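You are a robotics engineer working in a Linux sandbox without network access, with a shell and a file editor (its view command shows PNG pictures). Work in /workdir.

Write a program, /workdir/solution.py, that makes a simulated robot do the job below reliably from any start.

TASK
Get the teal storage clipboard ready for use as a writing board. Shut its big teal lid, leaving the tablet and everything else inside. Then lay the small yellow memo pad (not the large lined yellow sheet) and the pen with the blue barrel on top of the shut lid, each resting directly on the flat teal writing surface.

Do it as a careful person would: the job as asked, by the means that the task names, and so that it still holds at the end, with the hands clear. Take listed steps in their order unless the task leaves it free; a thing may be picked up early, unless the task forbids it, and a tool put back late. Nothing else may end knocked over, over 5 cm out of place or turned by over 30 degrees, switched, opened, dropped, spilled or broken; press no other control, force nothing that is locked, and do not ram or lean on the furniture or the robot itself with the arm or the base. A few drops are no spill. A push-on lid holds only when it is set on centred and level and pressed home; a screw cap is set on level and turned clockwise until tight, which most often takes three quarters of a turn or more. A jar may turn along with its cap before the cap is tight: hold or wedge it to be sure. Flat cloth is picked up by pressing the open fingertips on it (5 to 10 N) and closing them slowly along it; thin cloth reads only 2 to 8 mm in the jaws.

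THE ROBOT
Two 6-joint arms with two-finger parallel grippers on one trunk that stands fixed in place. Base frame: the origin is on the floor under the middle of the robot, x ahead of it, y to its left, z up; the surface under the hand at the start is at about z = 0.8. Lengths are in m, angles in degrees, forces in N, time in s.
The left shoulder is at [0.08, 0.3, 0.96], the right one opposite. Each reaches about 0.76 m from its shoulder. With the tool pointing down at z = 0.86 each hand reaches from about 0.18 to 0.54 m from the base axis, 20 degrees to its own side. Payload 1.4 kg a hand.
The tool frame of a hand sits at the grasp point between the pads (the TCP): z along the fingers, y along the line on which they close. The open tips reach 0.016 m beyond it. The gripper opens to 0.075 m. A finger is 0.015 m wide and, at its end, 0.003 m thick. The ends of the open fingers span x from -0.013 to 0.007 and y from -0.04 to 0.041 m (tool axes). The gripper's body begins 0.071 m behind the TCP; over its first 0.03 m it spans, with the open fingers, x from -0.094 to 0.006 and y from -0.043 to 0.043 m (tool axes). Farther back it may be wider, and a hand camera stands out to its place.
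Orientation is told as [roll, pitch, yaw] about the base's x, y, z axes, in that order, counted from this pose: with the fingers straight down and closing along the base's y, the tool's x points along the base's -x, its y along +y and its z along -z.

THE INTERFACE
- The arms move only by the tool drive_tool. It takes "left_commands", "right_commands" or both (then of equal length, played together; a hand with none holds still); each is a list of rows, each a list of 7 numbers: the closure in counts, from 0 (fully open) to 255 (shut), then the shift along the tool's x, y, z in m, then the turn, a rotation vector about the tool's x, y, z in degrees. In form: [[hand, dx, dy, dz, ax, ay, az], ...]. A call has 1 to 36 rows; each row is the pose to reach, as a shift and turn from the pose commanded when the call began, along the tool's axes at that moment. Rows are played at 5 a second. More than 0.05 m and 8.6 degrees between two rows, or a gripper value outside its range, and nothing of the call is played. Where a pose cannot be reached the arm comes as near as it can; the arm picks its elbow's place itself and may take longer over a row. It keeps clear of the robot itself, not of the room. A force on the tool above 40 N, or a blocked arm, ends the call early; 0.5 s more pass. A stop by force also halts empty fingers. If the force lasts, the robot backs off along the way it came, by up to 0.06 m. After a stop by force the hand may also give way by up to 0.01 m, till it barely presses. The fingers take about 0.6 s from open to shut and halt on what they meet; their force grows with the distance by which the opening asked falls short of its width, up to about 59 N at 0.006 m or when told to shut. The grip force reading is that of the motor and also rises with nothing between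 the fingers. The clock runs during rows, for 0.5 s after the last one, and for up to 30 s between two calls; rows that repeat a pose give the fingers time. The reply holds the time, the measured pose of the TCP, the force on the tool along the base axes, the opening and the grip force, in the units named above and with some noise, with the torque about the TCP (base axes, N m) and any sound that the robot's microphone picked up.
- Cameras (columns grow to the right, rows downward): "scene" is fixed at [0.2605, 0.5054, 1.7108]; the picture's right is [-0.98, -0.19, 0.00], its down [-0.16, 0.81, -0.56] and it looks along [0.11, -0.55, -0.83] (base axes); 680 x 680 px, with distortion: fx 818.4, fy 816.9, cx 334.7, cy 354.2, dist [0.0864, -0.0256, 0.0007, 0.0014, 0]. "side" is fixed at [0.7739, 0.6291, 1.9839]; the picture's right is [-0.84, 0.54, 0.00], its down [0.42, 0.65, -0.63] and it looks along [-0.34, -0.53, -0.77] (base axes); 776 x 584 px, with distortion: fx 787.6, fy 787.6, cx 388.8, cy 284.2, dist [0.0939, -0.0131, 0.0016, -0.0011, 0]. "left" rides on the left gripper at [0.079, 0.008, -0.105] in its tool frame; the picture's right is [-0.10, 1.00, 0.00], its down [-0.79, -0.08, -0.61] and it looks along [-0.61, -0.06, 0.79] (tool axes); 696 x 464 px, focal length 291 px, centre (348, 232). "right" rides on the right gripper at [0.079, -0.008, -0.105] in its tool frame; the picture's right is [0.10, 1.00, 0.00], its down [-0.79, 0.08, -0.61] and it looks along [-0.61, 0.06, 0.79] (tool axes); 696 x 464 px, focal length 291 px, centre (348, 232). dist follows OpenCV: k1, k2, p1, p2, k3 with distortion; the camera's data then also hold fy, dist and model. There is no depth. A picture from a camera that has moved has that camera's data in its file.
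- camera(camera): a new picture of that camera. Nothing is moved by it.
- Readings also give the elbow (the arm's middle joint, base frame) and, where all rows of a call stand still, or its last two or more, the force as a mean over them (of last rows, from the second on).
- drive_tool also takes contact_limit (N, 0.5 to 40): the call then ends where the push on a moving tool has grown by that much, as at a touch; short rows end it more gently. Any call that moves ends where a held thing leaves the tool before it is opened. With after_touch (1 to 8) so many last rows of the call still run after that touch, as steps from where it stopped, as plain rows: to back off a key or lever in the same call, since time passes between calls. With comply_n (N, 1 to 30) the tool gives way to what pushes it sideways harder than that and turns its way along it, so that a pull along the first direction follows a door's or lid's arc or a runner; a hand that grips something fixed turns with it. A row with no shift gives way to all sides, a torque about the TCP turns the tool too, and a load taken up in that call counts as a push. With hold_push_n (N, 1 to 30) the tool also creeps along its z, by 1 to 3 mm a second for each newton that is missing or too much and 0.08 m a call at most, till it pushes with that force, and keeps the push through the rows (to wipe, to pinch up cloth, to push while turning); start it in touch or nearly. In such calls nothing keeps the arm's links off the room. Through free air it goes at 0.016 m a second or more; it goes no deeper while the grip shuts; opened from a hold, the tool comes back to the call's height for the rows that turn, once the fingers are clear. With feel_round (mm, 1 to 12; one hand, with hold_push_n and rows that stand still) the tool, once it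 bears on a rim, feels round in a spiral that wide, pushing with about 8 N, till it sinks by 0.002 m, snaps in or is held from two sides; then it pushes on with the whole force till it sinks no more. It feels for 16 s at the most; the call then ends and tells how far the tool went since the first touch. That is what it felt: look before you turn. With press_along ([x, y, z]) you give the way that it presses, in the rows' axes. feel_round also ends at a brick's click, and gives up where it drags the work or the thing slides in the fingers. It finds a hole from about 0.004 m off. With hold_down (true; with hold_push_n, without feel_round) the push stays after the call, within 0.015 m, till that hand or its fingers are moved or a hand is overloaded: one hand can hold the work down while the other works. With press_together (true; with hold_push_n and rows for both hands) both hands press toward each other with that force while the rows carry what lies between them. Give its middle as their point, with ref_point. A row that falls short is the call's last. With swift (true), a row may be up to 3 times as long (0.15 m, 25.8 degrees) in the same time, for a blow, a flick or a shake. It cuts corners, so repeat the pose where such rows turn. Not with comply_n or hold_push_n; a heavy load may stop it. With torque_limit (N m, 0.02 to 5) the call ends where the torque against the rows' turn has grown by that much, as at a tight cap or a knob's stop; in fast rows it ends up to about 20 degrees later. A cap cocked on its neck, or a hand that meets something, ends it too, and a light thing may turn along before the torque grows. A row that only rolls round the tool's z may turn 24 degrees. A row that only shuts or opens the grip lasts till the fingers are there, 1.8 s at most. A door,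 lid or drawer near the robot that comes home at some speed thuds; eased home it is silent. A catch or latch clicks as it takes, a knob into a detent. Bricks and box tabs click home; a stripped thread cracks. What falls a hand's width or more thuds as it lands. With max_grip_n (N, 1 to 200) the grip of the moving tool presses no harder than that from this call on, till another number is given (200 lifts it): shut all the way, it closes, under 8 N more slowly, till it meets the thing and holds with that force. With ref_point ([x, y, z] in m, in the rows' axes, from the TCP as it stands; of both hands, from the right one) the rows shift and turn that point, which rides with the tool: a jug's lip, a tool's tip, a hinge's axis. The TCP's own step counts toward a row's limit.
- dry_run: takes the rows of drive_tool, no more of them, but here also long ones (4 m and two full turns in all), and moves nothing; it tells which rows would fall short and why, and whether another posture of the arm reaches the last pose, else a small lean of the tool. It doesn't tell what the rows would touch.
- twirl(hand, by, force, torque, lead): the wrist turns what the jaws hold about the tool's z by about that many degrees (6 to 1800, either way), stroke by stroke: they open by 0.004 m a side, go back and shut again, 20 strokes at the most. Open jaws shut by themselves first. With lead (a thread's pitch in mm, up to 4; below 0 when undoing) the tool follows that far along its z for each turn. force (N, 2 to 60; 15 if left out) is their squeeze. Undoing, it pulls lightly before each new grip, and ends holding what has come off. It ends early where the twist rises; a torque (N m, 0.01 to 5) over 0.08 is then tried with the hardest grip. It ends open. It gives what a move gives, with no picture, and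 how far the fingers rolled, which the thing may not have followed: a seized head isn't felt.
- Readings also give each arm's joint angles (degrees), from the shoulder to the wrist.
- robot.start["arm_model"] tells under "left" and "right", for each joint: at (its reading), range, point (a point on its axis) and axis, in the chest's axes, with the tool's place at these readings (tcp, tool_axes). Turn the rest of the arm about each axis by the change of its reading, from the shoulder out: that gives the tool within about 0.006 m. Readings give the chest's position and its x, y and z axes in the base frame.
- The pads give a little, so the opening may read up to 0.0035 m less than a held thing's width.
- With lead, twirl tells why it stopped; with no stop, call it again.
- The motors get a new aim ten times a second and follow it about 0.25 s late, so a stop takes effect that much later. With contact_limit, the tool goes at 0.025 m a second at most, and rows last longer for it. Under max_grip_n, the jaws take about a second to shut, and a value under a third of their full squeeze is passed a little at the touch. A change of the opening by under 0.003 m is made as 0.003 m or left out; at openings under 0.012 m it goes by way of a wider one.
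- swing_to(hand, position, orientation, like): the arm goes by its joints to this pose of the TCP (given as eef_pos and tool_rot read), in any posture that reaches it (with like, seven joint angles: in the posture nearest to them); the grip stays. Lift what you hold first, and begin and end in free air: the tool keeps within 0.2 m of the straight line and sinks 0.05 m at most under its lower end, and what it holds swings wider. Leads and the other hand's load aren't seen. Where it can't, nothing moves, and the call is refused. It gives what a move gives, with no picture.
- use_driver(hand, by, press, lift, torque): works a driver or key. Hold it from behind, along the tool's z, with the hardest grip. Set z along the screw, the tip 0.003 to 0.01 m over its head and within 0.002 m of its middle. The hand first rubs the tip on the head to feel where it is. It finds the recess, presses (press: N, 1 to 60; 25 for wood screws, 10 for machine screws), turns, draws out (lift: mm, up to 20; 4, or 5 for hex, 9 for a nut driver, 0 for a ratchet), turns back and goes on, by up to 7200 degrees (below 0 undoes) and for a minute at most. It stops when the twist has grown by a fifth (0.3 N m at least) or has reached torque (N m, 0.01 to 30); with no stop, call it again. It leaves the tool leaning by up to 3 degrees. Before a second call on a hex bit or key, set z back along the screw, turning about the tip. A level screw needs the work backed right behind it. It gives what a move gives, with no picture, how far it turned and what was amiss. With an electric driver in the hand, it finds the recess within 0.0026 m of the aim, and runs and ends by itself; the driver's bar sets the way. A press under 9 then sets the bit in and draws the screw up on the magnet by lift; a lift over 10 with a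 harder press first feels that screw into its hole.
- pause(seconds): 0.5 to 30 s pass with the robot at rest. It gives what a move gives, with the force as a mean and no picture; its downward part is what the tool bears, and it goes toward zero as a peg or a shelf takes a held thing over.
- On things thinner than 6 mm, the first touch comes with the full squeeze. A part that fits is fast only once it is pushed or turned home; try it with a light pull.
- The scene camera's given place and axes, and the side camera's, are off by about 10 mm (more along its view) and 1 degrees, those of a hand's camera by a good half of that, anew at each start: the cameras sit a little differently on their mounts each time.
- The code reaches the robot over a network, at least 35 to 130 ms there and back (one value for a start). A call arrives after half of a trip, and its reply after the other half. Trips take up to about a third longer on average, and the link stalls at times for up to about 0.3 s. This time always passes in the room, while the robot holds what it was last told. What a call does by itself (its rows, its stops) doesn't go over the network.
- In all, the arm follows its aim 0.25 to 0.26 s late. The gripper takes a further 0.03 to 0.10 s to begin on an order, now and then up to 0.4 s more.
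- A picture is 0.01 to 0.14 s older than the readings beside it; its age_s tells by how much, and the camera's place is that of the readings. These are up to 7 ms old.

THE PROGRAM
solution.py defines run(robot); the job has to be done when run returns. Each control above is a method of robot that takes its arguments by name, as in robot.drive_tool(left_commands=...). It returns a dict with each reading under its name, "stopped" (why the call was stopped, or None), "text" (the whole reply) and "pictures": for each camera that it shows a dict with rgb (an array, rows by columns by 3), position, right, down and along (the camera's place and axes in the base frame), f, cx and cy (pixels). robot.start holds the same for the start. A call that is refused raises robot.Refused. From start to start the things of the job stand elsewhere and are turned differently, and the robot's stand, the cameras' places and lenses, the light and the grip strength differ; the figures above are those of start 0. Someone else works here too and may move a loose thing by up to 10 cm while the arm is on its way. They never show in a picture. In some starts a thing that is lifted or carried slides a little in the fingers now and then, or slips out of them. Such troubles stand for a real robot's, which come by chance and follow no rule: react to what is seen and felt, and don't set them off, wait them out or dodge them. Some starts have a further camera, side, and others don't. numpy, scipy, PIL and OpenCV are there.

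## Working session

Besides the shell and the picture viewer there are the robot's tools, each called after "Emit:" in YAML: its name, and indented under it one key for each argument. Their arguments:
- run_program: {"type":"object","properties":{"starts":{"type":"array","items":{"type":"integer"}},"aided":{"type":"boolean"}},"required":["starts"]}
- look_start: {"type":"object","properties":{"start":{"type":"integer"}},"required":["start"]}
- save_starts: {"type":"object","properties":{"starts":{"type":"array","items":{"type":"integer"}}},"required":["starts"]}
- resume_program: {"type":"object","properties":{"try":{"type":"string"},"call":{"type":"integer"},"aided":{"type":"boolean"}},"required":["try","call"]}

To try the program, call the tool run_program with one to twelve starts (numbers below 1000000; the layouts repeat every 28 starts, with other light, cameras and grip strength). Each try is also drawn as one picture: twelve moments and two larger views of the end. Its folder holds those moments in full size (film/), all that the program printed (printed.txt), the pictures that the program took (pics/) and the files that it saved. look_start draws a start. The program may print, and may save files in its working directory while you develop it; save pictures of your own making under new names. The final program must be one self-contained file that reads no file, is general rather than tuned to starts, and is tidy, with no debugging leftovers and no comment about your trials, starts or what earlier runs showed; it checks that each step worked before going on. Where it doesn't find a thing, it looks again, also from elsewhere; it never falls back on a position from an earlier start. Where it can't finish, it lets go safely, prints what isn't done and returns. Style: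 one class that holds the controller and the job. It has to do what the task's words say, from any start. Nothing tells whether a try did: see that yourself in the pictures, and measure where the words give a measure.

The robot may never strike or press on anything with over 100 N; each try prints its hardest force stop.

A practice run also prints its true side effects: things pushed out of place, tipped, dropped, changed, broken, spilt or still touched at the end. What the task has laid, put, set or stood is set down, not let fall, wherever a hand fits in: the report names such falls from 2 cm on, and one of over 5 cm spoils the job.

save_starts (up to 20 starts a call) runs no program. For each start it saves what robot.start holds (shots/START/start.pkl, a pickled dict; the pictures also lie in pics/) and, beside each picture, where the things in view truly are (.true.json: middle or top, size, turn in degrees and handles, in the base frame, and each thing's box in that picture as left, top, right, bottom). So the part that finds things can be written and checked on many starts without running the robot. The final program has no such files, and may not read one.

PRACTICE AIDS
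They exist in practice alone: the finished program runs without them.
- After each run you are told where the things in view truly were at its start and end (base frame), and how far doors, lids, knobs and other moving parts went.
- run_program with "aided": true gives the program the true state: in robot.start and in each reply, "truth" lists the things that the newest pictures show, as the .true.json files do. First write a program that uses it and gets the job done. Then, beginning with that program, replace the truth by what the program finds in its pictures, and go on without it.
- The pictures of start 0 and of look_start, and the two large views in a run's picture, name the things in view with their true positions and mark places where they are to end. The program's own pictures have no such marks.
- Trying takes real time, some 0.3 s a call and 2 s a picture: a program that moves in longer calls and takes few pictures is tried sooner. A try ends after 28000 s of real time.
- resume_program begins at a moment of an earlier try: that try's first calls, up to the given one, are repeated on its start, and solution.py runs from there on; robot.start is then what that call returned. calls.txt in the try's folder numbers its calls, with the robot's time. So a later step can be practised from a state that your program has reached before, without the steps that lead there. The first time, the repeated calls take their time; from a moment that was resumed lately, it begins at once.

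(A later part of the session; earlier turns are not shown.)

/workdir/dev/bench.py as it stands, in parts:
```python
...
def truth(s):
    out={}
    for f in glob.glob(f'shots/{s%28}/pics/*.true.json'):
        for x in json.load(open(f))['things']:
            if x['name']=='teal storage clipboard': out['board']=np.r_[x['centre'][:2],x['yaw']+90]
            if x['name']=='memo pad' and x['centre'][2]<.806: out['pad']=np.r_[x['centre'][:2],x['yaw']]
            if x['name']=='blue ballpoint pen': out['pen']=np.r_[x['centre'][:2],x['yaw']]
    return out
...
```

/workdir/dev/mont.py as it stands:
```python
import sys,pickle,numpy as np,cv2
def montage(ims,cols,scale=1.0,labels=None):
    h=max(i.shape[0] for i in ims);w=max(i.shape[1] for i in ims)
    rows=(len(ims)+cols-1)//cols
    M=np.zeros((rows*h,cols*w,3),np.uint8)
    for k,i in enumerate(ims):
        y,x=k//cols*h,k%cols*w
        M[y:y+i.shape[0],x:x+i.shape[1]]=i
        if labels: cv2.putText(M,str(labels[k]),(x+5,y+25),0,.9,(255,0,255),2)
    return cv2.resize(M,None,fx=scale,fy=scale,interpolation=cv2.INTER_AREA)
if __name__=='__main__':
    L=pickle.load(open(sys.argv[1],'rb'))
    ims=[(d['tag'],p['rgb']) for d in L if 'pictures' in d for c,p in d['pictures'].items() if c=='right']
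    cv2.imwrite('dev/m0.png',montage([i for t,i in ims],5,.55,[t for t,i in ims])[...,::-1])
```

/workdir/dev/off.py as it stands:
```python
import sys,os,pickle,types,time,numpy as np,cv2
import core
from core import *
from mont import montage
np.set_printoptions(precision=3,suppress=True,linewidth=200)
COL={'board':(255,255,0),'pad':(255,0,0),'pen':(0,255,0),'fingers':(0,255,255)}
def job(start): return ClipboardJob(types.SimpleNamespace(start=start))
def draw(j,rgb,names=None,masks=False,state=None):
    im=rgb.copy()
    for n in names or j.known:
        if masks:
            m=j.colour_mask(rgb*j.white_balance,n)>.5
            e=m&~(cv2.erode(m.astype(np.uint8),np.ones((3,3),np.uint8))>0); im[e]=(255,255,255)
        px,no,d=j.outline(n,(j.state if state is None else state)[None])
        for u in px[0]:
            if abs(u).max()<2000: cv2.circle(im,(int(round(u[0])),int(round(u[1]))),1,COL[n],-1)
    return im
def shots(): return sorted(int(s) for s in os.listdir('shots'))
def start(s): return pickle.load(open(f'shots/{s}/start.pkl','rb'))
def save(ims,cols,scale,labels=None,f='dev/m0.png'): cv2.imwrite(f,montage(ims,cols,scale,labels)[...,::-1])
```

```bash
cd /workdir && sed -n 561,1100p dev/core.py
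```

```text
        for slack in (16, 12, 8, 5, 3, 2, 1, 1, 1):
            pixels, normals, depths = self.outline(name, state + nudges)
            if len(depths) < 10:
                return (prior, cov), 0, 0
            mask = np.where(self.hidden(name, state), np.float32("nan"), colour)
            in_view = np.isfinite(sample(mask, pixels[:1])[0])
            if in_view.sum() < 10:
                return (prior, cov), 0, 0
            tolerance = slack * np.hypot(0.8, SHAPE_ERROR[name] * self.lens["f"] / depths)
            misses = edge_offsets(mask, pixels[0], normals) / tolerance
            used = in_view & np.isfinite(misses)
            misses = misses[used]
            slopes = (((pixels[1:] - pixels[0]) * normals).sum(-1) / tolerance / step)[:, used]
            # Neighbouring points err alike, so a whole outline counts as twenty measurements.
            weighted = slopes * (20 / len(depths) / (1 + (misses / 2) ** 2) ** 2)
            total = information + weighted @ slopes.T
            pull = weighted @ misses + information @ (prior - state)
            state = state + np.linalg.solve(total, pull)
        surprise = (state - prior) @ information @ (state - prior)
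        match = np.sum(1 / (1 + (misses / 2.5) ** 4)) / in_view.sum() - surprise / 200
        return (state, inv(total)), in_view.mean(), match

    def colour_at(self, colour, points):
        """A colour's mask in the newest picture at some points; NaN where the hand hides them."""
        mask = np.where(self.hidden("desk", self.state), np.float32("nan"), self.masks[colour])
        pixels = self.project(apply(inv(self.camera(self.state)), points))
        return sample(mask, pixels.reshape(1, -1, 2)).reshape(points.shape[:-1])

    def pen_frame(self, frame):
        """The pen's frame, turned end for end if its dark grip shows beyond the other end."""
        frames = frame @ pose([0, 2 * BARREL[:, 0].mean()], yaw=[0, 180])
        left, middle, right = (self.colour_at("fingers", apply(frames, PEN_GRIP + (0, aside, 0)))
                               for aside in (-0.013, 0, 0.013))
        contrast = np.nan_to_num(middle - (left + right) / 2, nan=0.3).mean(1)
        return frames[np.argmax(contrast + (0.1, 0))]

    def flat_guesses(self, name, rests):
        """Frames in which a patch of the mask is the thing, lying flat at one of some heights."""
        mask, camera = self.masks[name] * ~self.hidden(name, self.state), self.camera(self.state)
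        for z in DESK + np.array(rests) + ITEMS[name][:, 2].max():
            for x, y, yaw in self.blobs(name, mask, self.lens, camera, z):
                frame = pose(x, y, z, yaw=yaw)
                if norm((frame - camera)[:3, 3]) > SHARP_SIGHT:
                    continue
                if name == "pen":
                    yield self.pen_frame(frame @ pose(-BARREL[:, 0].mean()))
                else:
                    yield from frame @ pose(yaw=[0, 180])

    def leaning_guesses(self, name):
        """Frames in which the thing slopes from the lid's edge to the desk or lies on the other."""
        board, solid = self.frame("board"), ITEMS[name]
        for frame in self.flat_guesses(name, [0.6 * BOARD_HEIGHT]):
            overhang = self.overhang(apply(frame, solid))
            x, y, *_, yaw = values_of(inv(board) @ frame)
            if overhang.min() > 0.005:
                yield raised(frame, -0.01)
            elif overhang.max() > 0.02:
                slope = BOARD_HEIGHT / overhang.max()
                outward = np.sign((x, y)) * (np.abs((x, y)) > TRAY.max(0)[:2] - 0.01)
                pitch, roll = np.degrees(np.arctan(slope)) * outward * (1, -1)
                z = BOARD_HEIGHT - slope * overhang.mean() + solid[:, 2].max()
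                yield board @ pose(x, y, z, roll, pitch) @ pose(yaw=yaw)

    def board_guesses(self):
        """Beliefs for those poses of a coarse grid that best cover the teal and the tablet."""
        camera, around = self.camera(self.state), np.arange(-0.4, 0.41, 0.04)
        blobs = self.blobs("board", self.masks["board"], self.lens, camera, DESK + 0.1)
        if not blobs:
            return []
        places = blobs[0][0] + around, blobs[0][1] + around, [DESK], [0], [0]
        guesses = [] if "lid" in self.done else [grid(*places, range(-180, 180, 15), [95])]
        if "board" in self.known:
            # Shut, it looks alike from both ends, so only turns near the last one are tried.
            yaws = values_of(self.frame("board"))[5] + np.arange(-30, 31, 15)
            guesses.append(grid(*places, yaws, [0]))
        guesses = np.vstack(guesses)
        gain = 2 * self.masks["board"] + 1.5 * self.masks["tablet"] - 1
        gain = np.where(self.hidden("desk", self.state), 0, gain)[::8, ::8]
        face = grid((-0.14, 0.18), (-0.245, 0), [0])[[0, 1, 3, 2]]
        hinges = inv(camera) @ pose(*guesses.T[:6]) @ HINGE
        frames = np.stack([hinges, hinges @ pose(roll=-guesses[:, 6])], 1)
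        scores = []
        for faces in np.round(self.project(apply(frames, face)) / 8).astype(np.int32):
            canvas = np.zeros(gain.shape, np.uint8)
            for corners in faces:
                cv2.fillConvexPoly(canvas, np.clip(corners, -500, 500), 1)
            scores.append(gain[canvas > 0].sum())
        return [self.belief(SLOTS["board"], guess, FLAT_SPREAD + (1 + guess[6] / 10,))
                for guess in guesses[np.argsort(scores)[-4:]]]

    def variants(self, name):
        """The present belief, and one with the lid fallen or the pad or the pen the other way."""
        twin = self.state.copy()
        if name == "pen":
            frame = self.grasp_frame(name)
            if np.allclose(self.pen_frame(frame), frame):
                twin[SLOTS[name]] += (0, 0, 0, 180, 0, 0)
                return [(self.state, self.cov), (twin, self.cov)]
            return []
        if name == "pad":
            twin[SLOTS[name]] = values_of(self.frame(name) @ pose(yaw=180))
            return [(self.state, self.cov), (twin, self.cov)]
        return [(self.state, self.cov)] + [self.belief(LID_SLOT, 1, [2])] * int(self.lid_is_up())

    def hypotheses(self, name):
        """Groups of beliefs, the likeliest first: (bonus, least share in view, beliefs)."""
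        def beliefs(frames, spread):
            return [self.belief(SLOTS[name], values_of(frame), spread) for frame in frames]

        if name == "fingers":
            yield 0, 0.3, [(self.state, self.cov)]
        elif name in self.known:
            yield 0.12, 0.2 if name == "board" else 0.3, self.variants(name)
        if name == "board":
            yield 0, 0.36, self.board_guesses()
        elif name in ITEMS:
            yield 0, 0.6, beliefs(self.flat_guesses(name, (0, BOARD_HEIGHT)), FLAT_SPREAD)
            yield -0.1, 0.6, beliefs(self.leaning_guesses(name), LEANING_SPREAD)

    def locate(self, name):
        """Adopt the belief about a thing that fits a picture best. True if one fits well."""
        best, top = None, 0.7
        for bonus, least_share, beliefs in self.hypotheses(name):
            for guess in beliefs:
                belief, share, match = self.fit(name, self.masks[name], *guess)
                possible = name not in ITEMS or self.can_rest(name, belief[0])
                if possible and share > least_share and match + bonus > top:
                    best, top = belief, match + bonus
            if top > 0.92:
                break
        if best:
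            self.state, self.cov = best
            self.known.add(name)
        return bool(best)

    def study(self, picture, names):
        """Take in a picture of the hand camera. Gives the names of the things seen in it."""
        rgb = picture["rgb"] * self.white_balance
        self.masks = {colour: self.colour_mask(rgb, colour) for colour in COLOURS}
        if "fingers" not in self.known:
            self.locate("fingers")
        seen = {name for name in names if self.locate(name)}
        if "pad" in names and "pad" not in seen:
            self.masks["pad"] = self.masks["pad in glare"]
            if self.locate("pad"):
                seen.add("pad")
        for name in seen & set(ITEMS):
            corner = (ITEMS[name].max(0) + 0.01) * (1, 1, 0)
            rim = apply(self.grasp_frame(name), slab(-corner, corner))
            self.on_teal[name] = np.nansum(self.colour_at("board", rim) - 0.4) > 0
        self.assume(PLAY, 0, PLAY_SPREAD)
        return seen

    def look(self):
        """The small things count only once the lid is shut and the camera's errors are known."""
        names = ("board", *ITEMS) if "lid" in self.done else ["board"]
        return self.study(self.robot.camera(camera="right")["pictures"]["right"], names)

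    def is_still_there(self, name, tolerance):
        before = self.frame(name)
        if name not in self.look():
            return False
        change = inv(before) @ self.frame(name)
        return norm(change[:3, 3]) < tolerance and abs(change[0, 0]) > np.cos(np.radians(10))

    def viewpoint(self, target, distances, used):
        """A pose from which the camera sees the target's points, away from the places used."""
        middle = target.mean(0)
        lean, side, heading, aside, distance = grid(
            range(-15, 61, 15), range(-20, 41, 20), range(-100, 101, 25), (-0.3, 0, 0.3), distances
        ).T
        frames = pose(*middle, side, -lean, self.bearing(middle)) @ pose(yaw=heading) @ DOWN
        mount = inv(self.tool()) @ self.camera(self.state)
        sighted = apply(mount, distance[:, None] * (np.outer(aside, (1, 0, 0)) + (0, -0.35, 0.92)))
        frames = frames @ pose(*-sighted.T)

        cameras = frames @ mount
        clear = (~self.hidden("desk", self.state)).astype(np.float32)
        shown = np.nan_to_num(sample(clear, self.project(apply(inv(cameras), target)))).mean(1)
        points = apply(frames, self.hand_points(FULL_GAP))
        safe = (self.clearance(points) > 0.05) & (points[..., 2].min(1) > DESK + 0.09)
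        safe &= box_distance(points, target).min(1) > 0.04
        safe &= points[..., 0].min(1) > self.pivots[0, 0] + 0.12
        swing = norm(self.solve(frames)[0] - (self.joints() + self.home) / 2, axis=1)
        steepness = (cameras[:, 2, 3] - middle[2]) / distance
        cost = self.strain(frames) + swing / 100 - 8 * shown - 4 * steepness
        cost[~safe] = np.inf
        for place in used:
            cost += 60 * np.maximum(0, 0.15 - norm(cameras[:, :3, 3] - place, axis=1))
        return frames[np.argmin(cost)] if np.isfinite(cost.min()) else None

    def places_to_search(self, name):
        """Where it was last, where the fixed cameras show its colour, then all over the desk."""
        if name in self.known:
            yield from [None] * 2
        for camera in [key for key in ("scene", "side") if key in self.robot.start["pictures"]]:
            picture = self.robot.camera(camera=camera)["pictures"][camera]
            mask = self.colour_mask(picture["rgb"], name)
            level = DESK + (0.1 if name == "board" else 0.01)
            for x, y, _ in self.blobs(name, mask, picture, self.given_camera(picture), level)[:2]:
                yield x, y
        for bearing, distance in grid((0, 30, -20, 55), (0.45, 0.3, 0.6)):
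            yield apply(pose(*self.pivots[0], yaw=bearing), np.array([(distance, 0, 0)]))[0, :2]

    def find(self, name, afresh=False):
        """Look from place to place till the thing is seen. Gives all that the last look showed."""
        used = [self.camera(self.state)[:3, 3]] if afresh else []
        distances = (0.38, 0.46, 0.54) if name == "board" else (0.24, 0.3)
        extent = np.array((0.15, 0.15, 0.2) if name == "board" else (0.07, 0.07, 0.01))
        self.gap = FULL_GAP
        for place in self.places_to_search(name):
            if place is None:
                camera = self.camera(self.state)
                target = np.vstack([apply(camera @ frame, solid)
                                    for frame, solid in self.parts(name, self.state)])
                target += 0.02 * np.sign(target - target.mean(0))
            else:
                target = apply(pose(*place, DESK), slab(extent * (-1, -1, 0), extent))
            goal = self.viewpoint(target, distances, used)
            if goal is not None and self.travel(goal):
                used.append(self.camera(self.state)[:3, 3])
                seen = self.look()
                if name in seen:
                    return seen
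        return set()

    # The lid

    def lid_is_up(self):
        return self.state[LID_ANGLE] > 8

    def lid_way(self, along, slant, first_tilt):
        """Poses that put the open jaws round the lid's free edge, ease it down and draw out."""
        start = self.state[LID_ANGLE]
        angle = np.r_[start - 20, start, np.linspace(start, 14, 8), 12, 12]
        radius = np.r_[0.33, 0.31, np.linspace(0.213, 0.227, 8), 0.25, 0.29]
        tilt = np.interp(angle, (14, 91), (-22, first_tilt))
        lids = self.frame("board") @ HINGE @ pose(roll=-angle)
        return lids @ pose(along, -radius, roll=tilt + 90) @ pose(pitch=-slant) @ DOWN

    def ease_lid_down(self):
        styles = grid((-0.085, -0.1, -0.06), range(5, 46, 10), (25, 35, 43, 50))
        ways = np.stack([self.lid_way(*style) for style in styles], 1)
        cost = self.strain(*ways) + norm((styles - (-0.085, 25, 43)) / (0.1, 40, 40), axis=1)
        if not np.isfinite(cost.min()):
            raise RuntimeError("the lid is out of reach")
        style = styles[np.argmin(cost)]
        self.gap = FULL_GAP
        if not (self.travel(self.lid_way(*style)[0]) and self.is_still_there("board", 0.025)):
            return
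        if not self.glide(*self.lid_way(*style)[1:]):
            self.glide(self.tool() @ pose(z=-0.07))
        self.rise()
        if "board" not in self.look():
            self.assume(LID_SLOT, 1, [2])

    def touch(self, goal):
        """The height at which the hand comes to rest under a light push that is always the same."""
        self.play(self.solve(raised(goal, [NEAR]))[0])
        self.play(self.solve(raised(goal, [-0.007]))[0], SLOW, rest=2)
        return self.tool()[2, 3]

    def press(self, goal, excess):
        """Push down harder and harder, till the force is by some excess over that at a click."""
        limit = LATCH_FORCE
        for depth in np.arange(0.014, 0.1, 0.007):
            pressed = self.play(self.solve(raised(goal, [-depth]))[0], SLOW / 2)
            force = self.reading["right_ft_force"][2]
            if self.clicked:
                limit = min(limit, force + excess)
            if not pressed or force > limit:
                break

    def press_latch(self):
        """Press the lid home with shut fingers. The latch clicks a little before it takes."""
        spot = apply(self.frame("board"), np.array([(0.002, -0.1, BOARD_HEIGHT)]))[0]
        goal = self.fingertip_pose([spot])
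        if not self.hover_shut(goal):
            return False
        ajar = self.touch(goal)
        for excess in (10, LATCH_FORCE):
            self.press(goal, excess)
            stays_down = self.touch(goal) < ajar - 0.0015
            if stays_down and self.clicked:
                break
        self.rise()
        return stays_down or self.clicked

    def shut_lid(self):
        for _ in range(6):
            if not self.find("board", afresh=True):
                raise RuntimeError("the clipboard was lost from sight")
            if self.lid_is_up():
                self.ease_lid_down()
            elif self.press_latch():
                self.assume(LID_SLOT, 0, [0.3])
                self.done.add("lid")
                return
        raise RuntimeError("the lid does not shut")

    # The pad and the pen

    def grasps(self, name):
        """(cost, tool pose, opening) of the grasps that the arm reaches, the best first."""
        frame, solid = self.grasp_frame(name), ITEMS[name]
        rolls = (0, -4, 4) if name == "pad" else (0, -6, 6, -12, 12, -18, 18, -24, 24)
        alongs = np.linspace(-0.6, 0.6, 5) * solid[:, 0].max()
        flip, lean, roll, along = grid((0, 180), range(-40, 41, 10), rolls, alongs).T
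        holds = pose(along, roll=roll) @ pose(pitch=lean, yaw=flip) @ DOWN @ pose(z=-0.011)
        goals = frame @ resting(holds, self.hand_points(np.ptp(solid[:, 1])), solid[:, 2].min())
        ease = (self.strain(goals, raised(goals, HOVER)) + abs(lean) / 25 + abs(along) / 0.01
                + abs(roll) / max(rolls) * 3 + abs(self.solve(goals)[0][:, 5] - self.aim[5]) / 200)
        found = []
        for narrowed, gap in enumerate(OPENINGS[name]):
            points = apply(goals, self.hand_points(gap))
            room = self.clearance(points, self.neighbours(name))
            cost = ease + narrowed + np.maximum(0, 0.005 - room) / 0.002
            usable = np.isfinite(cost) & (room > -0.001)
            usable &= apply(goals, CAMERA_CASE)[..., 2].min(1) > frame[2, 3] + 0.01
            found += [(cost[i], goals[i], gap) for i in np.flatnonzero(usable)]
        return sorted(found, key=lambda grasp: grasp[0])

    def grasp_frame(self, name):
        """A thing's frame, leaving out how far the pen has rolled."""
        return pose(*self.state[SLOTS[name]] * (1, 1, 1, name != "pen", 1, 1))

    def neighbours(self, name):
        others = {"clip", *ITEMS} - {name}
        return others if self.lies_on_board(name) else others | {"board"}

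    def lies_flat(self, name):
        return np.ptp(apply(self.grasp_frame(name), ITEMS[name])[:, 2]) < 0.016

    def lies_on_board(self, name):
        return self.lies_flat(name) and self.frame(name)[2, 3] > DESK + BOARD_HEIGHT

    def load(self, name, hold):
        """The points of the hand and of the thing that it holds, in the tool frame."""
        return np.vstack([self.hand_points(OPENINGS[name][0]), apply(inv(hold), ITEMS[name])])

    def carry_way(self, name, hold, spot):
        """The tool poses that hold a thing level, just high enough, over its place and a spot."""
        ends = np.stack([levelled(self.frame(name)), levelled(spot)]) @ hold
        room = CARRY_ROOM * (1 if self.lies_flat(name) else 1.4)
        return resting(ends, self.load(name, hold), DESK + BOARD_HEIGHT + room)

    def placement(self, name, hold):
        """(cost, the thing's pose) of the best spot on the lid that can be reached with a hold."""
        solid, load, others = ITEMS[name], self.load(name, hold), {"clip", *ITEMS} - {name}
        along, across, turn = grid(np.arange(-0.09, 0.11, 0.02), np.arange(-0.08, 0.081, 0.02),
                                   range(-150, 151, 15)).T
        yaw = values_of(inv(self.frame("board")) @ self.frame(name))[5]
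        local = pose(along, across, BOARD_HEIGHT + solid[:, 2].max(), yaw=yaw + turn)
        spots = self.frame("board") @ local
        margin = self.writing_room(apply(spots, solid))
        room = self.clearance(apply(spots @ hold, load), others)
        # The pen may roll a little; the pad keeps to the end without the clip to leave it room.
        wish = {"pad": 0.022, "pen": 0.04}[name]
        cost = (np.maximum(0, wish - margin) / 0.006 + np.maximum(0, 0.025 - room) / 0.008
                + abs(across) / 0.2 + abs(turn) / 150)
        if name == "pad":
            cost += apply(local, solid)[..., 0].max(1) / 0.025 + 2
        free = (margin > 0.01) & (room > 0.006)
        if free.any():
            spots, goals = spots[free], spots[free] @ hold
            cost = cost[free] + self.strain(goals, raised(goals, HOVER))
            for i in np.argsort(cost)[:min(40, np.isfinite(cost).sum())]:
                way = line(*self.carry_way(name, hold, spots[i]))
                room = self.clearance(apply(way, load), others)
                if room.min() > min(0.01, room[0] - 0.002) and self.solve(way)[1].min() > 2:
                    return cost[i], spots[i]
        return np.inf, None

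    def plan(self, name):
        """The best way to move a thing onto the lid: (gripping pose, opening, releasing pose)."""
        best, least = None, np.inf
        for cost, grasp, gap in self.grasps(name)[:20]:
            if cost + 1 > least:
                break
            hold = inv(self.grasp_frame(name)) @ grasp
            further_cost, spot = self.placement(name, hold)
            if cost + further_cost < least:
                best, least = (grasp, gap, spot @ hold), cost + further_cost
        return best

    def holds(self, name):
        return abs(self.reading["right_finger_gap"] - np.ptp(ITEMS[name][:, 1])) < 0.006

    def pick(self, name, grasp, gap):
        """Come down on the thing, checking on the way that it still lies there, and grip it."""
        self.gap = gap
        if not self.travel(raised(grasp, HOVER)):
            return False
        self.set_jaws(gap)
        for tolerance, height in ((0.015, NEAR), (0.005, None)):
            before = self.state[SLOTS[name]].copy()
            if not self.is_still_there(name, tolerance):
                return False
            now = self.state[SLOTS[name]]
            turn = (now[5] - before[5] + 90) % 180 - 90
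            grasp = pose(*now[:3], yaw=turn) @ pose(*-before[:3]) @ grasp
            if height:
                self.glide(raised(grasp, height))
        landing = apply(grasp, grid((-0.004, 0.004), (-gap / 2, gap / 2), [TIP]))
        on_paper = np.nanmax(np.r_[0, self.colour_at("paper", landing)]) > 0.5
        # Only beside a thing that lies flat do the fingertips find something to stop on.
        borne = self.lies_flat(name) and not self.lies_on_board(name)
        # A slanting hand has to sink on while its lower finger closes in.
        preload = 0.002 + 0.7 * gap * abs(grasp[2, 1]) * borne
        if self.lower(grasp, 0.009 if borne else 0.002, preload) < 0.015:
            if on_paper:
                self.lift_off()
            self.set_jaws(0)
            if self.holds(name):
                return True
            self.set_jaws(gap)
        self.misses[name] += 1
        return False

    def carry(self, name, hold, spot):
        """Take the thing low over a spot on the lid, for as long as it stays in the jaws."""
        for goal in self.carry_way(name, hold, spot):
            if not (self.glide(goal) and self.glide(goal, lag=self.lag()) and self.holds(name)):
                break

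    def set_down(self, name, hold):
        """Set the thing, if it is still held, on whatever is under it, and open the jaws."""
        place, solid = self.tool() @ inv(hold), ITEMS[name]
        level = DESK + BOARD_HEIGHT * (self.overhang(apply(place, solid)).min() < 0)
        goal = resting(self.tool(), self.load(name, hold), level)
        if self.holds(name) and goal[2, 3] < self.tool()[2, 3]:
            self.lower(goal, 0.021)
        x, y, *_, yaw = values_of(place)
        self.assume(SLOTS[name], (x, y, level + solid[:, 2].max(), 0, 0, yaw), FLAT_SPREAD)
        self.set_jaws(OPENINGS[name][0])

    def rake(self, name):
        """Drag a thing that the jaws cannot get round into the open with the shut fingertips."""
        points = apply(self.frame(name), ITEMS[name])
        top = self.frame(name)[:3, 3] + (0, 0, ITEMS[name][:, 2].max())
        ways = apply(pose(yaw=range(0, 360, 15)), grid((0.015, 0.03, 0.05), [0], [0]))
        moved = points + ways[:, :, None]
        room = self.clearance(moved, self.neighbours(name))
        if self.lies_on_board(name):
            room = np.minimum(room, self.writing_room(moved))
        # The desk is sure to go on under the hand's first place; toward the robot it ends.
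        astray = top + ways[:, -1] - self.home_tool[:3, 3]
        cost = norm(astray, axis=1) + 3 * np.maximum(0, -astray[:, 0])
        way = ways[np.argmin(cost - 2 * np.minimum(room, 0.03).sum(1)), -1]
        goal = self.fingertip_pose([top - 0.06 * way, top + way])
        if self.hover_shut(goal):
            self.lower(goal, 0.013, 0.006)
            self.glide(pose(*way) @ raised(self.tool(), -0.004), step=SLOW, lag=self.lag())

    def is_laid(self, name):
        points = apply(self.frame(name), ITEMS[name])
        apart = self.clearance(points, {"clip", "pad"} - {name}) > 0
        return apart and self.lies_on_board(name) and self.writing_room(points) > 0.004

    def handle(self, name):
        """One attempt to bring a thing onto the lid, or at least to where it can be gripped."""
        plan = self.plan(name) if self.misses[name] < 2 else None
        if plan is None:
            self.misses[name] = 0
            self.rake(name)
        elif self.pick(name, *plan[:2]):
            hold = inv(self.grasp_frame(name)) @ self.tool()
            try:
                self.carry(name, hold, plan[2] @ inv(hold))
            finally:
                self.set_down(name, hold)
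        self.rise()

    def lay_things(self):
        """Work till the lid, and both things on it, have been seen since the last touch."""
        attempts = dict.fromkeys(ITEMS, 0)
        while True:
            seen = self.find("board")
            if not seen:
                raise RuntimeError("the clipboard was lost from sight")
            # A thing that keeps failing lets the other go first.
            for name in sorted(ITEMS, key=lambda name: attempts[name] // 4):
                if not (name in seen and self.is_laid(name) or self.find(name)):
                    continue
                if not self.is_laid(name):
                    if attempts[name] < 12:
                        break
                elif self.on_teal[name]:
                    self.done.add(name)
            else:
                return
            attempts[name] += 1
            self.done -= set(ITEMS)
            self.handle(name)

    # The job

    def move_left_hand_aside(self):
        rows = [[0, 0.01 * k, 0.025 * k, -0.012 * k, 0, 0, -4 * k] for k in range(1, 5)]
        self.note(self.robot.drive_tool(left_commands=rows))

    def work(self):
        self.study(self.robot.start["pictures"]["right"], [])
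        self.move_left_hand_aside()
        if not self.find("board"):
            raise RuntimeError("the clipboard was not found")
        self.shut_lid()
        self.lay_things()

    def withdraw(self):
        if self.gap < FULL_GAP:
            self.set_jaws(FULL_GAP)
            self.rise()
        self.travel(raised(self.home_tool, 0.1))

    def run(self):
        for stage in (self.work, self.withdraw):
            try:
                stage()
            except (RuntimeError, self.robot.Refused) as trouble:
                print("Stopped:", trouble)
        left = [step for name, step in STEPS.items() if name not in self.done]
        print("Not done: " + "; ".join(left) if left else "The clipboard is ready.")


def run(robot):
    ClipboardJob(robot).run()
```

```bash
cd /workdir && cat dev/tail.py && cat dev/ed.py && cat dev/sum.sh && ls runs | tail -20 && ls dev
```

```text
# ---- development harness (not part of the final program)
import pickle, time, traceback
np.set_printoptions(precision=4, suppress=True, linewidth=220)


class Tap:
    def __init__(s, robot):
        s.r = robot; s.start = robot.start; s.Refused = robot.Refused; s.log = [("start", {}, dict(robot.start), None)]; s.job = None

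    def __getattr__(s, name):
        def call(**kw):
            try:
                rep = getattr(s.r, name)(**kw)
            except s.Refused as e:
                s.log.append((name, kw, str(e), None)); say("REFUSED", name, e); raise
            s.log.append((name, kw, dict(rep), None))
            if name != "camera":
                extra = [l for l in rep["text"].split("\n") if not l.startswith(("left_", "right_", "chest", "t:", "left joints", "right joints", "stops so far", "stopped in"))]
                T = s.job.tool(np.array(rep["right_joint angles"])[s.job.driven])
                low = apply(T, s.job.hand_points(rep["right_finger_gap"]))[:, 2].min()
                say("#%d" % (len(s.log) - 1), name[0], len(kw.get("right_commands", [])), brief(T), "low %.4f" % low,
                    "F", rep["right_ft_force"], "gap", rep["right_finger_gap"], rep["stopped"] or "", extra or "")
            return rep
        return call


DEPTH = [0]
OUT = []


def say(*a):
    OUT.append("  " * DEPTH[0] + " ".join(str(v) for v in a))


def brief(v):
    if isinstance(v, np.ndarray) and v.shape == (4, 4):
        return "<%s %s>" % (v[:3, 3].round(3), Rotation.from_matrix((v @ DOWN)[:3, :3]).as_euler("xyz", degrees=True).round(0))
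    if isinstance(v, tuple):
        return "(" + ", ".join(brief(u) for u in v) + ")"
    return "%.4f" % v if isinstance(v, float) else str(v)


def traced(job):
    def wrap(name):
        f = getattr(job, name)
        def g(*a, **k):
            say(name, brief(a)); DEPTH[0] += 1; t = time.process_time()
            try:
                r = f(*a, **k)
            finally:
                DEPTH[0] -= 1
            say("->", name, brief(r), "%.1fs" % (time.process_time() - t)); return r
        setattr(job, name, g)
    for name in "find ease_lid_down press_latch touch plan pick carry set_down lower handle rake stay lift_off".split():
        if hasattr(job, name): wrap(name)
    fits, fit, study = [], job.fit, job.study
    def fit2(name, *a, **k):
        r = fit(name, *a, **k); fits.append((name, r[1], r[2])); return r
    def study2(picture, *a, **k):
        fits.clear(); seen = study(picture, *a, **k)
        say("#%d" % (len(job.robot.log) - 1), "look", *["%s %s" % (n, np.r_[job.state[SLOTS[n]][:3].round(3), job.state[SLOTS[n]][3:].round(1)].tolist()) for n in sorted(seen)],
            "|", *["%s %.2f/%.2f" % (n[:2], *max([f[1:] for f in fits if f[0] == n and f[1] > .2], key=lambda f: f[1])) for n in sorted({f[0] for f in fits if f[1] > .2})])
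        job.robot.log[-1] = job.robot.log[-1][:3] + ((job.state.copy(), set(job.known), job.reading, seen),)
        return seen
    job.fit, job.study = fit2, study2
    return job


def run(robot):
    tap = Tap(robot)
    try:
        tap.job = traced(JOB(tap)); tap.job.run()
    except Exception:
        print(traceback.format_exc()[-900:]); say(traceback.format_exc())
    finally:
        say("state", tap.job.state[:21])
        open("out.txt", "w").write("\n".join(OUT) + "\n")
        pickle.dump(tap.log, open("log.pkl", "wb"))


JOB = ClipboardJob
class Ed:
    def __init__(s,f='dev/core.py'): s.f=f;s.s=open(f).read()
    def between(s,a,b,new):
        assert s.s.count(a)==1,(a,s.s.count(a));i=s.s.index(a);k=s.s.index(b,i+1);s.s=s.s[:i]+new+s.s[k:]
    def rep(s,a,b):
        assert s.s.count(a)==1,(a,s.s.count(a));s.s=s.s.replace(a,b)
    def save(s): open(s.f,'w').write(s.s)
for d in runs/$1_*; do echo "$d touch $(grep -- '-> touch' $d/out.txt | awk '{printf $3" "}') click@$(grep 'click' $d/out.txt | sed 's/.*F \[.*, \(.*\)\] gap.*/\1/' | tr '\n' ' ') lower $(grep -- '-> lower' $d/out.txt | awk '{printf $3" "}') pick $(grep -- '-> pick' $d/out.txt | awk '{printf $3" "}') rake $(grep -c -- '-> rake' $d/out.txt) stay $(grep -c -- '-> stay' $d/out.txt) looks $(grep -c ' look' $d/out.txt) $(grep -o "gap [0-9.]* .*[a-z].*" $d/out.txt | grep -v "heard: click" | cut -c1-200)"; done
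010_start40
010_start41
011_start58
011_start65
012_start58
012_start65
013_start33
013_start68
014_start29
014_start94
015_start63
015_start94
016_start122
016_start63
017_start112
017_start115
017_start116
017_start119
017_start121
017_start123
ba.py
ba2.py
ba3.py
bench.py
build.sh
core.py
core_v1.py
core_v2.py
cs.py
ct.py
cyc.sh
e1.py
ed.py
exbase.py
explore4.py
fingerfit.py
geom.py
kin.py
lidreach.py
lo.py
m0.png
m1.png
mont.py
o.txt
o1.txt
o2.txt
off.py
poses.pkl
rk.py
show.py
st.py
sum.sh
summ.py
t1.py
t10.py
t11.py
t12.py
t2.py
t3.py
t4.py
t5.py
t6.py
t7.py
t8.py
t9.py
tail.py
truepose.py
x_drop.py
x_far.py
x_latch.py
zoom.py
```

```bash
cd /workdir && cat dev/ba.py && cat dev/bench.py && cat dev/ct.py
```

```text
from off import *
from bench import truth
from ct import contacts
N=40+18
SAG,BACK,GAIN=slice(40,46),slice(46,52),slice(52,58)
class J(ClipboardJob):
    def tool(s,joints=None,state=None):
        joints=s.joints() if joints is None else joints; state=s.state if state is None else state
        *links,t=s.chain(joints); com=t[:3,3]-.11*t[:3,2]
        lev=np.array([-np.cross(l[:3,:3]@a,com-apply(l,p[None])[0])[2] for l,a,p in zip(links,s.axes,s.pivots)])
        if not hasattr(s,'lev0'): s.lev0=lev
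        ex=0 if state.shape[-1]==40 else state[...,SAG]*(lev-s.lev0)+state[...,BACK]*np.tanh(lev/.01)+state[...,GAIN]*(joints-s.home)/100
        return s.footing(state)@s.chain(joints+state[...,JOINTS]+ex)[-1]
def ba(run,sag,back,gain):
    L=pickle.load(open(f'runs/{run}/log.pkl','rb'));j=J(types.SimpleNamespace(start=L[0][2]));j.tool();T=truth(int(run.split('start')[1]))
    obs=[];used=[]
    for i,(n,kw,rep,x) in enumerate(L):
        if not x: continue
        q=np.array(x[2]['right_joint angles'])
        if any(abs(q-u).max()<6 for u in used): continue
        rgb=rep['pictures']['right']['rgb']*j.white_balance
        for nm in (x[3] if i else ['fingers']):
            if nm in ITEMS and norm(x[0][SLOTS[nm]][:2]-T[nm][:2])>.025: continue
            st=np.zeros(N);st[SLOTS['board']]=(*T['board'][:2],.8,0,0,T['board'][2],91 if x[0][39]>45 else 0)
            if nm in ITEMS:
                yaw=T[nm][2]+180*round((x[0][SLOTS[nm]][5]-T[nm][2])/180)
                st[SLOTS[nm]]=(*T[nm][:2],.8045 if nm=='pad' else .805,180*round(x[0][SLOTS[nm]][3]/180),0,yaw)
            obs.append((i,nm,x[2],j.colour_mask(rgb,nm),st));used.append(q)
        if len(obs)>26: break
    sd=np.r_[(.6,.6,2,4,2,4),[1e-4]*6,(.004,.004,.004),[.006]*3,[.4]*3,(.001,.001,.0003,.01,.01,.4)*2,(.001,.001,.0003,.01,.01,.3,.2),np.array(sag)+1e-4,np.array(back)+1e-4,np.array(gain)+1e-4]
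    p=np.zeros(N);p[:21]=[x[3][0] for x in L[:70] if x[3]][-1][:21];nud=np.vstack([np.zeros(N),1e-5*np.eye(N)])
    for slack in (12,8,5,3,2,1.5,1,1):
        H=np.diag(sd**-2.);g=-p*sd**-2.;ms=[]
        for i,nm,j.reading,m,st in obs:
            px,no,d=j.outline(nm,st+p+nud)
            mask=np.where(j.hidden(nm,st+p),np.float32('nan'),m);tol=slack*np.hypot(.8,SHAPE_ERROR[nm]*j.lens['f']/d)
            mi=edge_offsets(mask,px[0],no)/tol;v=np.isfinite(sample(mask,px[:1])[0]);u=v&np.isfinite(mi);mi=mi[u]
            S=(((px[1:]-px[0])*no).sum(-1)/tol/1e-5)[:,u];W=S*(20/len(d)/(1+(mi/2)**2)**2);H+=W@S.T;g+=W@mi
            ms.append(np.sum(1/(1+(mi/2.5)**4))/max(v.sum(),1))
        p+=np.linalg.solve(H,g)
    s=np.sqrt(np.diag(inv(H)));f=lambda k:' '.join('%d:%.2f±%.2f'%(n+1,a,b) for n,(a,b) in enumerate(zip(p[k],s[k])) if b>1e-3)
    print(run,'n',len(obs),'match %.3f min %.2f'%(np.mean(ms),min(ms)),'sag',f(SAG),'back',f(BACK),'gain',f(GAIN))
if __name__=='__main__':
  z=[0]*6
  for run in sys.argv[1:]:
    ba(run,z,z,z);ba(run,(0,5,5,8,8,0),z,z);ba(run,z,z,[1.5]*6)
from off import *
import json,glob
def truth(s):
    out={}
    for f in glob.glob(f'shots/{s%28}/pics/*.true.json'):
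        for x in json.load(open(f))['things']:
            if x['name']=='teal storage clipboard': out['board']=np.r_[x['centre'][:2],x['yaw']+90]
            if x['name']=='memo pad' and x['centre'][2]<.806: out['pad']=np.r_[x['centre'][:2],x['yaw']]
            if x['name']=='blue ballpoint pen': out['pen']=np.r_[x['centre'][:2],x['yaw']]
    return out
def replay(run,cls=ClipboardJob,upto=999,verbose=True):
    L=pickle.load(open(f'runs/{run}/log.pkl','rb'));j=cls(types.SimpleNamespace(start=L[0][2]));T=truth(int(run.split('start')[1]))
    fits=[];fit=j.fit
    def fit2(n,*a,**k):
        r=fit(n,*a,**k);fits.append((n,r[1],r[2]));return r
    j.fit=fit2;res=[];ims=[]
    for i,(n,kw,rep,x) in enumerate(L):
        if i>upto: break
        if isinstance(rep,str): continue
        if n!='camera':
            j.note(rep) if i else None
            if i>20 and .003<rep['right_finger_gap']<.06 and kw.get('right_commands',[[0]])[0][0]==255 and 'max_grip_n' in kw: break
        if x:
            fits.clear();seen=j.study(rep['pictures']['right'],[] if i==0 else ('board',*ITEMS) if j.clicked else ['board']);s=''
            for nm in ('fingers','board','pad','pen'):
                f=[q[1:] for q in fits if q[0]==nm and q[1]>.2]
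                if nm in seen:
                    e=j.state[SLOTS[nm]][[0,1,5]]-T[nm];e[2]=(e[2]+90)%180-90
                    s+=' %s(%.0f,%.0f,%.1f%s)'%(nm[:2],e[0]*1e3,e[1]*1e3,e[2],',L%.1f'%j.state[LID_ANGLE] if nm=='board' else '');res.append((run,i,nm,*e))
                elif f: s+=' -'+nm[:2]
                if f: s+='%.2f/%.2f'%max(f,key=lambda q:q[1])
            if verbose: print('  #%d'%i,s)
            ims.append((i,j.state.copy(),set(j.known),j.reading,rep['pictures']['right']['rgb']))
    if verbose: print('  ',j.state[JOINTS],j.state[SHIFT]*1e3,j.state[MOUNT]*(1e3,1e3,1e3,1,1,1))
    return j,res,ims
if __name__=='__main__':
    for r in sys.argv[1:]:
        print(r);replay(r)
from off import *
import glob
def contacts(L):
    "indices of replies where the jaws have just shut on a thing lying on the desk"
    return [i-1 for i,(n,kw,rep,x) in enumerate(L) if n=='drive_tool' and 'max_grip_n' in kw and kw['right_commands'][0][0]==255 and L[i-1][2]['right_ft_force'][2]>1.5 and L[i-1][2]['right_eef_pos'][2]<.84 and L[i-1][2]['right_finger_gap']>.015]
if __name__=='__main__':
  for d in sorted(glob.glob('runs/01[0467]*')):
    L=pickle.load(open(d+'/log.pkl','rb'));j=job(L[0][2]);o=[]
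    for i in contacts(L):
        j.state=next(x[3][0] for x in L[i::-1] if x[3]);j.reading=L[i][2];T=j.tool()
        low=apply(T,j.hand_points(j.reading['right_finger_gap']))[:,2].min()
        if low<.82:o.append('%.2f:%+.1f(e%d)'%(norm((T[:3,3]-j.pivots[0])[:2]),(low-.8)*1e3,j.joints()[2]))
    print(d[5:],*sorted(o))
```

```bash
cd /workdir && grep -n "" runs/017_start116/out.txt | cut -c1-210 | sed -n '1,8p;60,135p'
```

```text
1:#0 look | fi 0.45/0.99
2:#1 d 0 <[ 0.398 -0.303  0.884] [-0. -0.  0.]> low 0.8682 F [1.3, -0.1, 0.1] gap 0.075  
3:find (board)
4:  #3 d 16 <[ 0.364 -0.087  1.245] [ 60.  19. -31.]> low 1.1878 F [2.0, -0.1, -0.8] gap 0.075  
5:  #4 look board [0.431, 0.047, 0.8, 0.0, -0.0, 0.7, 91.6] | bo 0.51/0.92
6:-> find {'board'} 0.8s
7:find (board)
8:  #5 d 24 <[ 0.414 -0.133  1.198] [-37. -27. 108.]> low 1.1640 F [-0.5, -1.4, -2.9] gap 0.075  
60:  -> pick False 1.3s
61:  #40 d 7 <[ 0.315 -0.199  0.906] [  0.   0. 101.]> low 0.8900 F [0.3, -0.2, -1.7] gap 0.0747  
62:-> handle None 1.7s
63:find (board)
64:  #41 d 10 <[ 0.363 -0.248  1.111] [-23. -39.  79.]> low 1.0842 F [0.7, 1.0, -0.6] gap 0.0747  
65:  #42 look board [0.417, 0.044, 0.8, 0.2, 0.2, -1.0, -0.1] | bo 0.54/0.98
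66:-> find {'board'} 0.8s
67:find (pad)
68:  #43 d 14 <[ 0.325 -0.168  0.954] [19.  7. -1.]> low 0.9269 F [0.4, -0.3, 1.7] gap 0.0747  
69:  #44 look board [0.418, 0.044, 0.8, 0.2, 0.2, -1.1, -0.0] pad [0.376, -0.243, 0.804, -0.0, 0.0, -81.6] | bo 0.48/0.97 pa 0.63/0.94
70:-> find {'pad', 'board'} 0.8s
71:handle (pad)
72:  plan (pad)
73:  -> plan (<[ 0.376 -0.243  0.816] [ 0. -0. 98.]>, 0.0750, <[0.347 0.025 0.844] [ 0. -0. 83.]>) 0.7s
74:  pick (pad, <[ 0.376 -0.243  0.816] [ 0. -0. 98.]>, 0.0750)
75:    #45 d 16 <[ 0.377 -0.243  0.879] [-0. -1. 98.]> low 0.8629 F [1.3, -0.4, 0.8] gap 0.0747  
76:    #46 d 3 <[ 0.377 -0.243  0.879] [-0. -1. 98.]> low 0.8629 F [0.8, -0.4, 1.6] gap 0.0747  
77:    #47 look board [0.417, 0.044, 0.8, 0.3, 0.2, -1.3, -0.1] pad [0.378, -0.244, 0.804, 0.0, -0.0, 98.5] | bo 0.22/0.97 pa 1.00/0.96
78:    #48 d 4 <[ 0.38  -0.242  0.849] [-1. -0. 98.]> low 0.8333 F [-0.4, -0.5, 1.7] gap 0.0747  
79:    #49 look pad [0.379, -0.245, 0.804, 0.1, -0.0, 98.5] | pa 1.00/0.97
80:    lower (<[ 0.379 -0.245  0.815] [ 0. -0. 99.]>, 0.0090, 0.0020)
81:      #50 d 6 <[ 0.377 -0.245  0.826] [ 0. -0. 98.]> low 0.8106 F [0.5, 0.0, 1.9] gap 0.0747  
82:      #51 d 4 <[ 0.38  -0.244  0.815] [ 0.  0. 99.]> low 0.7994 F [0.2, 0.8, 1.0] gap 0.0747  
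83:      #52 d 2 <[ 0.38  -0.244  0.814] [ 0.  0. 99.]> low 0.7980 F [-1.0, 0.1, 4.2] gap 0.0747  
84:      #53 d 2 <[ 0.38  -0.244  0.814] [ 0.  0. 99.]> low 0.7980 F [-0.3, -0.5, 4.5] gap 0.0747  
85:    -> lower -0.0015 0.0s
86:    #54 d 3 <[ 0.377 -0.245  0.814] [ 1.  0. 99.]> low 0.7975 F [0.4, 1.1, 4.1] gap 0.055  
87:  -> pick True 0.5s
88:  carry (pad, <[-0.     0.002  0.01 ] [1. 0. 0.]>, <[0.349 0.025 0.834] [-180.    0.  -97.]>)
89:    #55 d 6 <[ 0.374 -0.246  0.854] [ 2.  0. 99.]> low 0.8374 F [3.9, 1.9, -2.7] gap 0.055  
90:    #56 d 2 <[ 0.377 -0.246  0.859] [ 1.  0. 99.]> low 0.8430 F [1.2, 0.6, -2.4] gap 0.055  
91:    #57 d 25 <[0.348 0.025 0.862] [ 1. -0. 84.]> low 0.8455 F [-3.1, -4.5, -1.6] gap 0.055  
92:    #58 d 2 <[0.348 0.025 0.859] [ 1.  0. 84.]> low 0.8424 F [-2.8, -6.1, -1.4] gap 0.055  
93:  -> carry None 0.1s
94:  set_down (pad, <[-0.     0.002  0.01 ] [1. 0. 0.]>)
95:    lower (<[0.348 0.025 0.844] [ 1.  0. 84.]>, 0.0210)
96:      #59 d 2 <[0.347 0.025 0.857] [ 1.  0. 83.]> low 0.8407 F [-3.5, -5.9, 0.4] gap 0.055  
97:      #60 d 4 <[0.349 0.028 0.848] [ 1. -0. 83.]> low 0.8318 F [2.5, 3.2, 4.2] gap 0.0549  
98:      #61 d 2 <[0.349 0.028 0.847] [ 1. -0. 83.]> low 0.8310 F [2.5, 3.0, 4.3] gap 0.055  
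99:      #62 d 3 <[0.349 0.028 0.848] [ 1. -0. 83.]> low 0.8318 F [0.2, -0.9, 2.4] gap 0.0549  
100:    -> lower 0.0028 0.0s
101:    #63 d 3 <[0.351 0.028 0.848] [-0. -0. 84.]> low 0.8326 F [0.3, 1.1, 1.7] gap 0.0749  
102:  -> set_down None 0.1s
103:  #64 d 7 <[0.351 0.026 0.9  ] [ 0.  1. 84.]> low 0.8840 F [-2.3, -3.1, -3.3] gap 0.0749  
104:-> handle None 1.3s
105:find (board)
106:  #65 d 14 <[ 0.36  -0.249  1.113] [-22. -40.  78.]> low 1.0868 F [2.0, 0.4, 2.8] gap 0.0749  
107:  #66 look board [0.418, 0.044, 0.8, 0.4, 0.2, -1.3, -0.1] pad [0.35, 0.027, 0.832, -0.0, 0.1, 83.1] | bo 0.54/0.98 pa 1.00/0.94
108:-> find {'pad', 'board'} 0.7s
109:find (pen)
110:  #67 d 10 <[ 0.575 -0.23   1.017] [-29.   4. 105.]> low 0.9845 F [-1.0, -0.5, 0.4] gap 0.0749  
111:  #68 look pen [0.619, -0.259, 0.806, -4.1, 5.7, -46.7] | pe 1.00/0.70
112:-> find {'pen'} 0.9s
113:handle (pen)
114:  plan (pen)
115:  -> plan (<[ 0.615 -0.256  0.818] [  7. -24. -50.]>, 0.0340, <[0.463 0.026 0.844] [  7. -29. -50.]>) 1.1s
116:  pick (pen, <[ 0.615 -0.256  0.818] [  7. -24. -50.]>, 0.0340)
117:    #69 d 23 <[ 0.615 -0.253  0.882] [  7. -24. -49.]> low 0.8642 F [-8.3, -0.5, -0.5] gap 0.0334  
118:    #70 d 3 <[ 0.615 -0.253  0.882] [  7. -24. -49.]> low 0.8642 F [-8.5, -1.0, -0.8] gap 0.0334  
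119:    #71 look pen [0.631, -0.269, 0.805, 0.0, 0.0, -51.0] | pa 1.00/0.54 pe 1.00/0.98
120:  -> pick False 0.3s
121:  #72 d 7 <[ 0.615 -0.254  0.947] [  7. -25. -49.]> low 0.9290 F [-5.3, -0.6, -1.4] gap 0.0334  
122:-> handle None 1.4s
123:find (board)
124:  #73 d 18 <[ 0.362 -0.248  1.113] [-22. -39.  78.]> low 1.0871 F [4.0, 1.3, 4.4] gap 0.075  
125:  #74 look board [0.418, 0.044, 0.8, 0.4, 0.1, -1.3, -0.1] pad [0.349, 0.028, 0.832, -0.0, 0.2, 83.2] | bo 0.54/0.99 pa 1.00/0.95
126:-> find {'pad', 'board'} 0.8s
127:find (pen)
128:  #75 d 10 <[ 0.597 -0.239  1.009] [-30.   5. 104.]> low 0.9754 F [-4.9, -2.4, -2.8] gap 0.075  
129:  #76 look pen [0.624, -0.261, 0.805, 0.0, -0.0, -49.9] | pa 0.55/0.55 pe 1.00/0.79
130:-> find {'pen'} 0.9s
131:handle (pen)
132:  plan (pen)
133:  -> plan (<[ 0.621 -0.259  0.817] [  6. -20. -52.]>, 0.0340, <[0.445 0.065 0.845] [  7. -20. -37.]>) 0.8s
134:  pick (pen, <[ 0.621 -0.259  0.817] [  6. -20. -52.]>, 0.0340)
135:    #77 d 23 <[ 0.622 -0.257  0.882] [  7. -20. -52.]> low 0.8637 F [-14.4, -1.0, -2.6] gap 0.033  
```

```bash
cd /workdir && cat dev/off.py; python3 dev/ct.py; python3 dev/bench.py 017_start116; python3 -c "
import sys;sys.path.insert(0,'dev')
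from bench import truth
for s in (4,7,9,11): print(s,truth(s))"
```

```text
import sys,os,pickle,types,time,numpy as np,cv2
import core
from core import *
from mont import montage
np.set_printoptions(precision=3,suppress=True,linewidth=200)
COL={'board':(255,255,0),'pad':(255,0,0),'pen':(0,255,0),'fingers':(0,255,255)}
def job(start): return ClipboardJob(types.SimpleNamespace(start=start))
def draw(j,rgb,names=None,masks=False,state=None):
    im=rgb.copy()
    for n in names or j.known:
        if masks:
            m=j.colour_mask(rgb*j.white_balance,n)>.5
            e=m&~(cv2.erode(m.astype(np.uint8),np.ones((3,3),np.uint8))>0); im[e]=(255,255,255)
        px,no,d=j.outline(n,(j.state if state is None else state)[None])
        for u in px[0]:
            if abs(u).max()<2000: cv2.circle(im,(int(round(u[0])),int(round(u[1]))),1,COL[n],-1)
    return im
def shots(): return sorted(int(s) for s in os.listdir('shots'))
def start(s): return pickle.load(open(f'shots/{s}/start.pkl','rb'))
def save(ims,cols,scale,labels=None,f='dev/m0.png'): cv2.imwrite(f,montage(ims,cols,scale,labels)[...,::-1])
010_start30 0.44:+0.2(e79) 0.49:+1.6(e70)
010_start34 0.40:+1.6(e100)
010_start35 0.27:-0.9(e131) 0.56:+2.9(e48)
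010_start38 0.30:-0.5(e112) 0.39:+0.3(e94)
010_start40 0.29:+2.2(e146)
010_start41 0.35:+1.0(e100) 0.46:+1.7(e70)
014_start29 0.34:+1.1(e113) 0.37:+1.4(e110) 0.48:+0.8(e65) 0.49:+0.7(e78)
014_start94 0.30:-1.1(e112) 0.31:+1.7(e120) 0.39:-0.5(e96) 0.40:+1.2(e99) 0.49:+1.0(e52)
016_start122 0.30:-0.3(e112) 0.39:-0.3(e93) 0.50:+1.1(e64) 0.52:-0.3(e48) 0.57:-0.4(e55) 0.58:+2.1(e45) 0.60:-0.6(e47)
016_start63 0.31:+0.1(e122) 0.48:-0.7(e67) 0.52:+3.4(e43) 0.56:+3.3(e49) 0.59:+3.5(e56)
017_start112 0.32:-1.1(e109)
017_start115 0.27:-2.5(e121) 0.49:+0.5(e61)
017_start116 0.32:-2.0(e120)
017_start119 0.27:+0.0(e131) 0.56:+3.6(e49)
017_start121 0.37:-1.7(e106) 0.56:-0.1(e56)
017_start123 0.27:-0.9(e129)
017_start116
  #0  -fi0.45/0.99
  #4  bo(10,-1,1.7,L91.6)0.51/0.92
  #6  bo(13,-4,0.4,L91.6)0.46/0.92
  #8  bo(6,-3,0.9,L91.6)0.54/0.98
  #12  bo(5,-3,0.9,L0.7)0.38/0.97
  #14  bo(-2,-3,0.7,L0.7)0.54/0.95
  #30  bo(-3,-4,0.7,L0.7)0.54/0.96
  #34  bo(-6,-4,0.4,L0.6)0.21/0.83 pa(-2,0,0.3)1.00/0.94 pe(-21,9,8.3)1.00/0.93
  #37  pa(0,-1,0.3)1.00/0.96
  #39  -pa0.59/0.97
  #42  bo(-2,-4,0.3,L0.5)0.54/0.98
  #44  bo(-2,-4,-0.0,L0.6)0.47/0.98 pa(63,-44,-2.5)0.63/0.94
  #47  bo(-3,-5,-0.2,L0.3)0.22/0.91 pa(64,-45,-2.4)1.00/0.96
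  #49  pa(65,-46,-2.4)1.00/0.97
   [-0.095 -0.202  0.717  4.224 -0.725  4.763] [-0.018  0.064 -0.565] [-0.68  -0.476  4.593 -0.802 -0.447 -0.138]
4 {'pad': array([  0.314,  -0.199, -79.   ]), 'pen': array([  0.627,  -0.264, -51.   ]), 'board': array([ 0.421,  0.048, -1.   ])}
7 {'pad': array([  0.325,  -0.25 , 114.   ]), 'pen': array([ 0.615, -0.344, 72.   ]), 'board': array([ 0.421, -0.002, -1.   ])}
9 {'pad': array([  0.434,  -0.267, -74.   ]), 'pen': array([  0.618,  -0.349, -85.   ]), 'board': array([ 0.371, -0.002, -1.   ])}
11 {'pad': array([  0.319,  -0.241, 109.   ]), 'pen': array([   0.631,   -0.271, -110.   ]), 'board': array([ 0.421, -0.002, -1.   ])}
```

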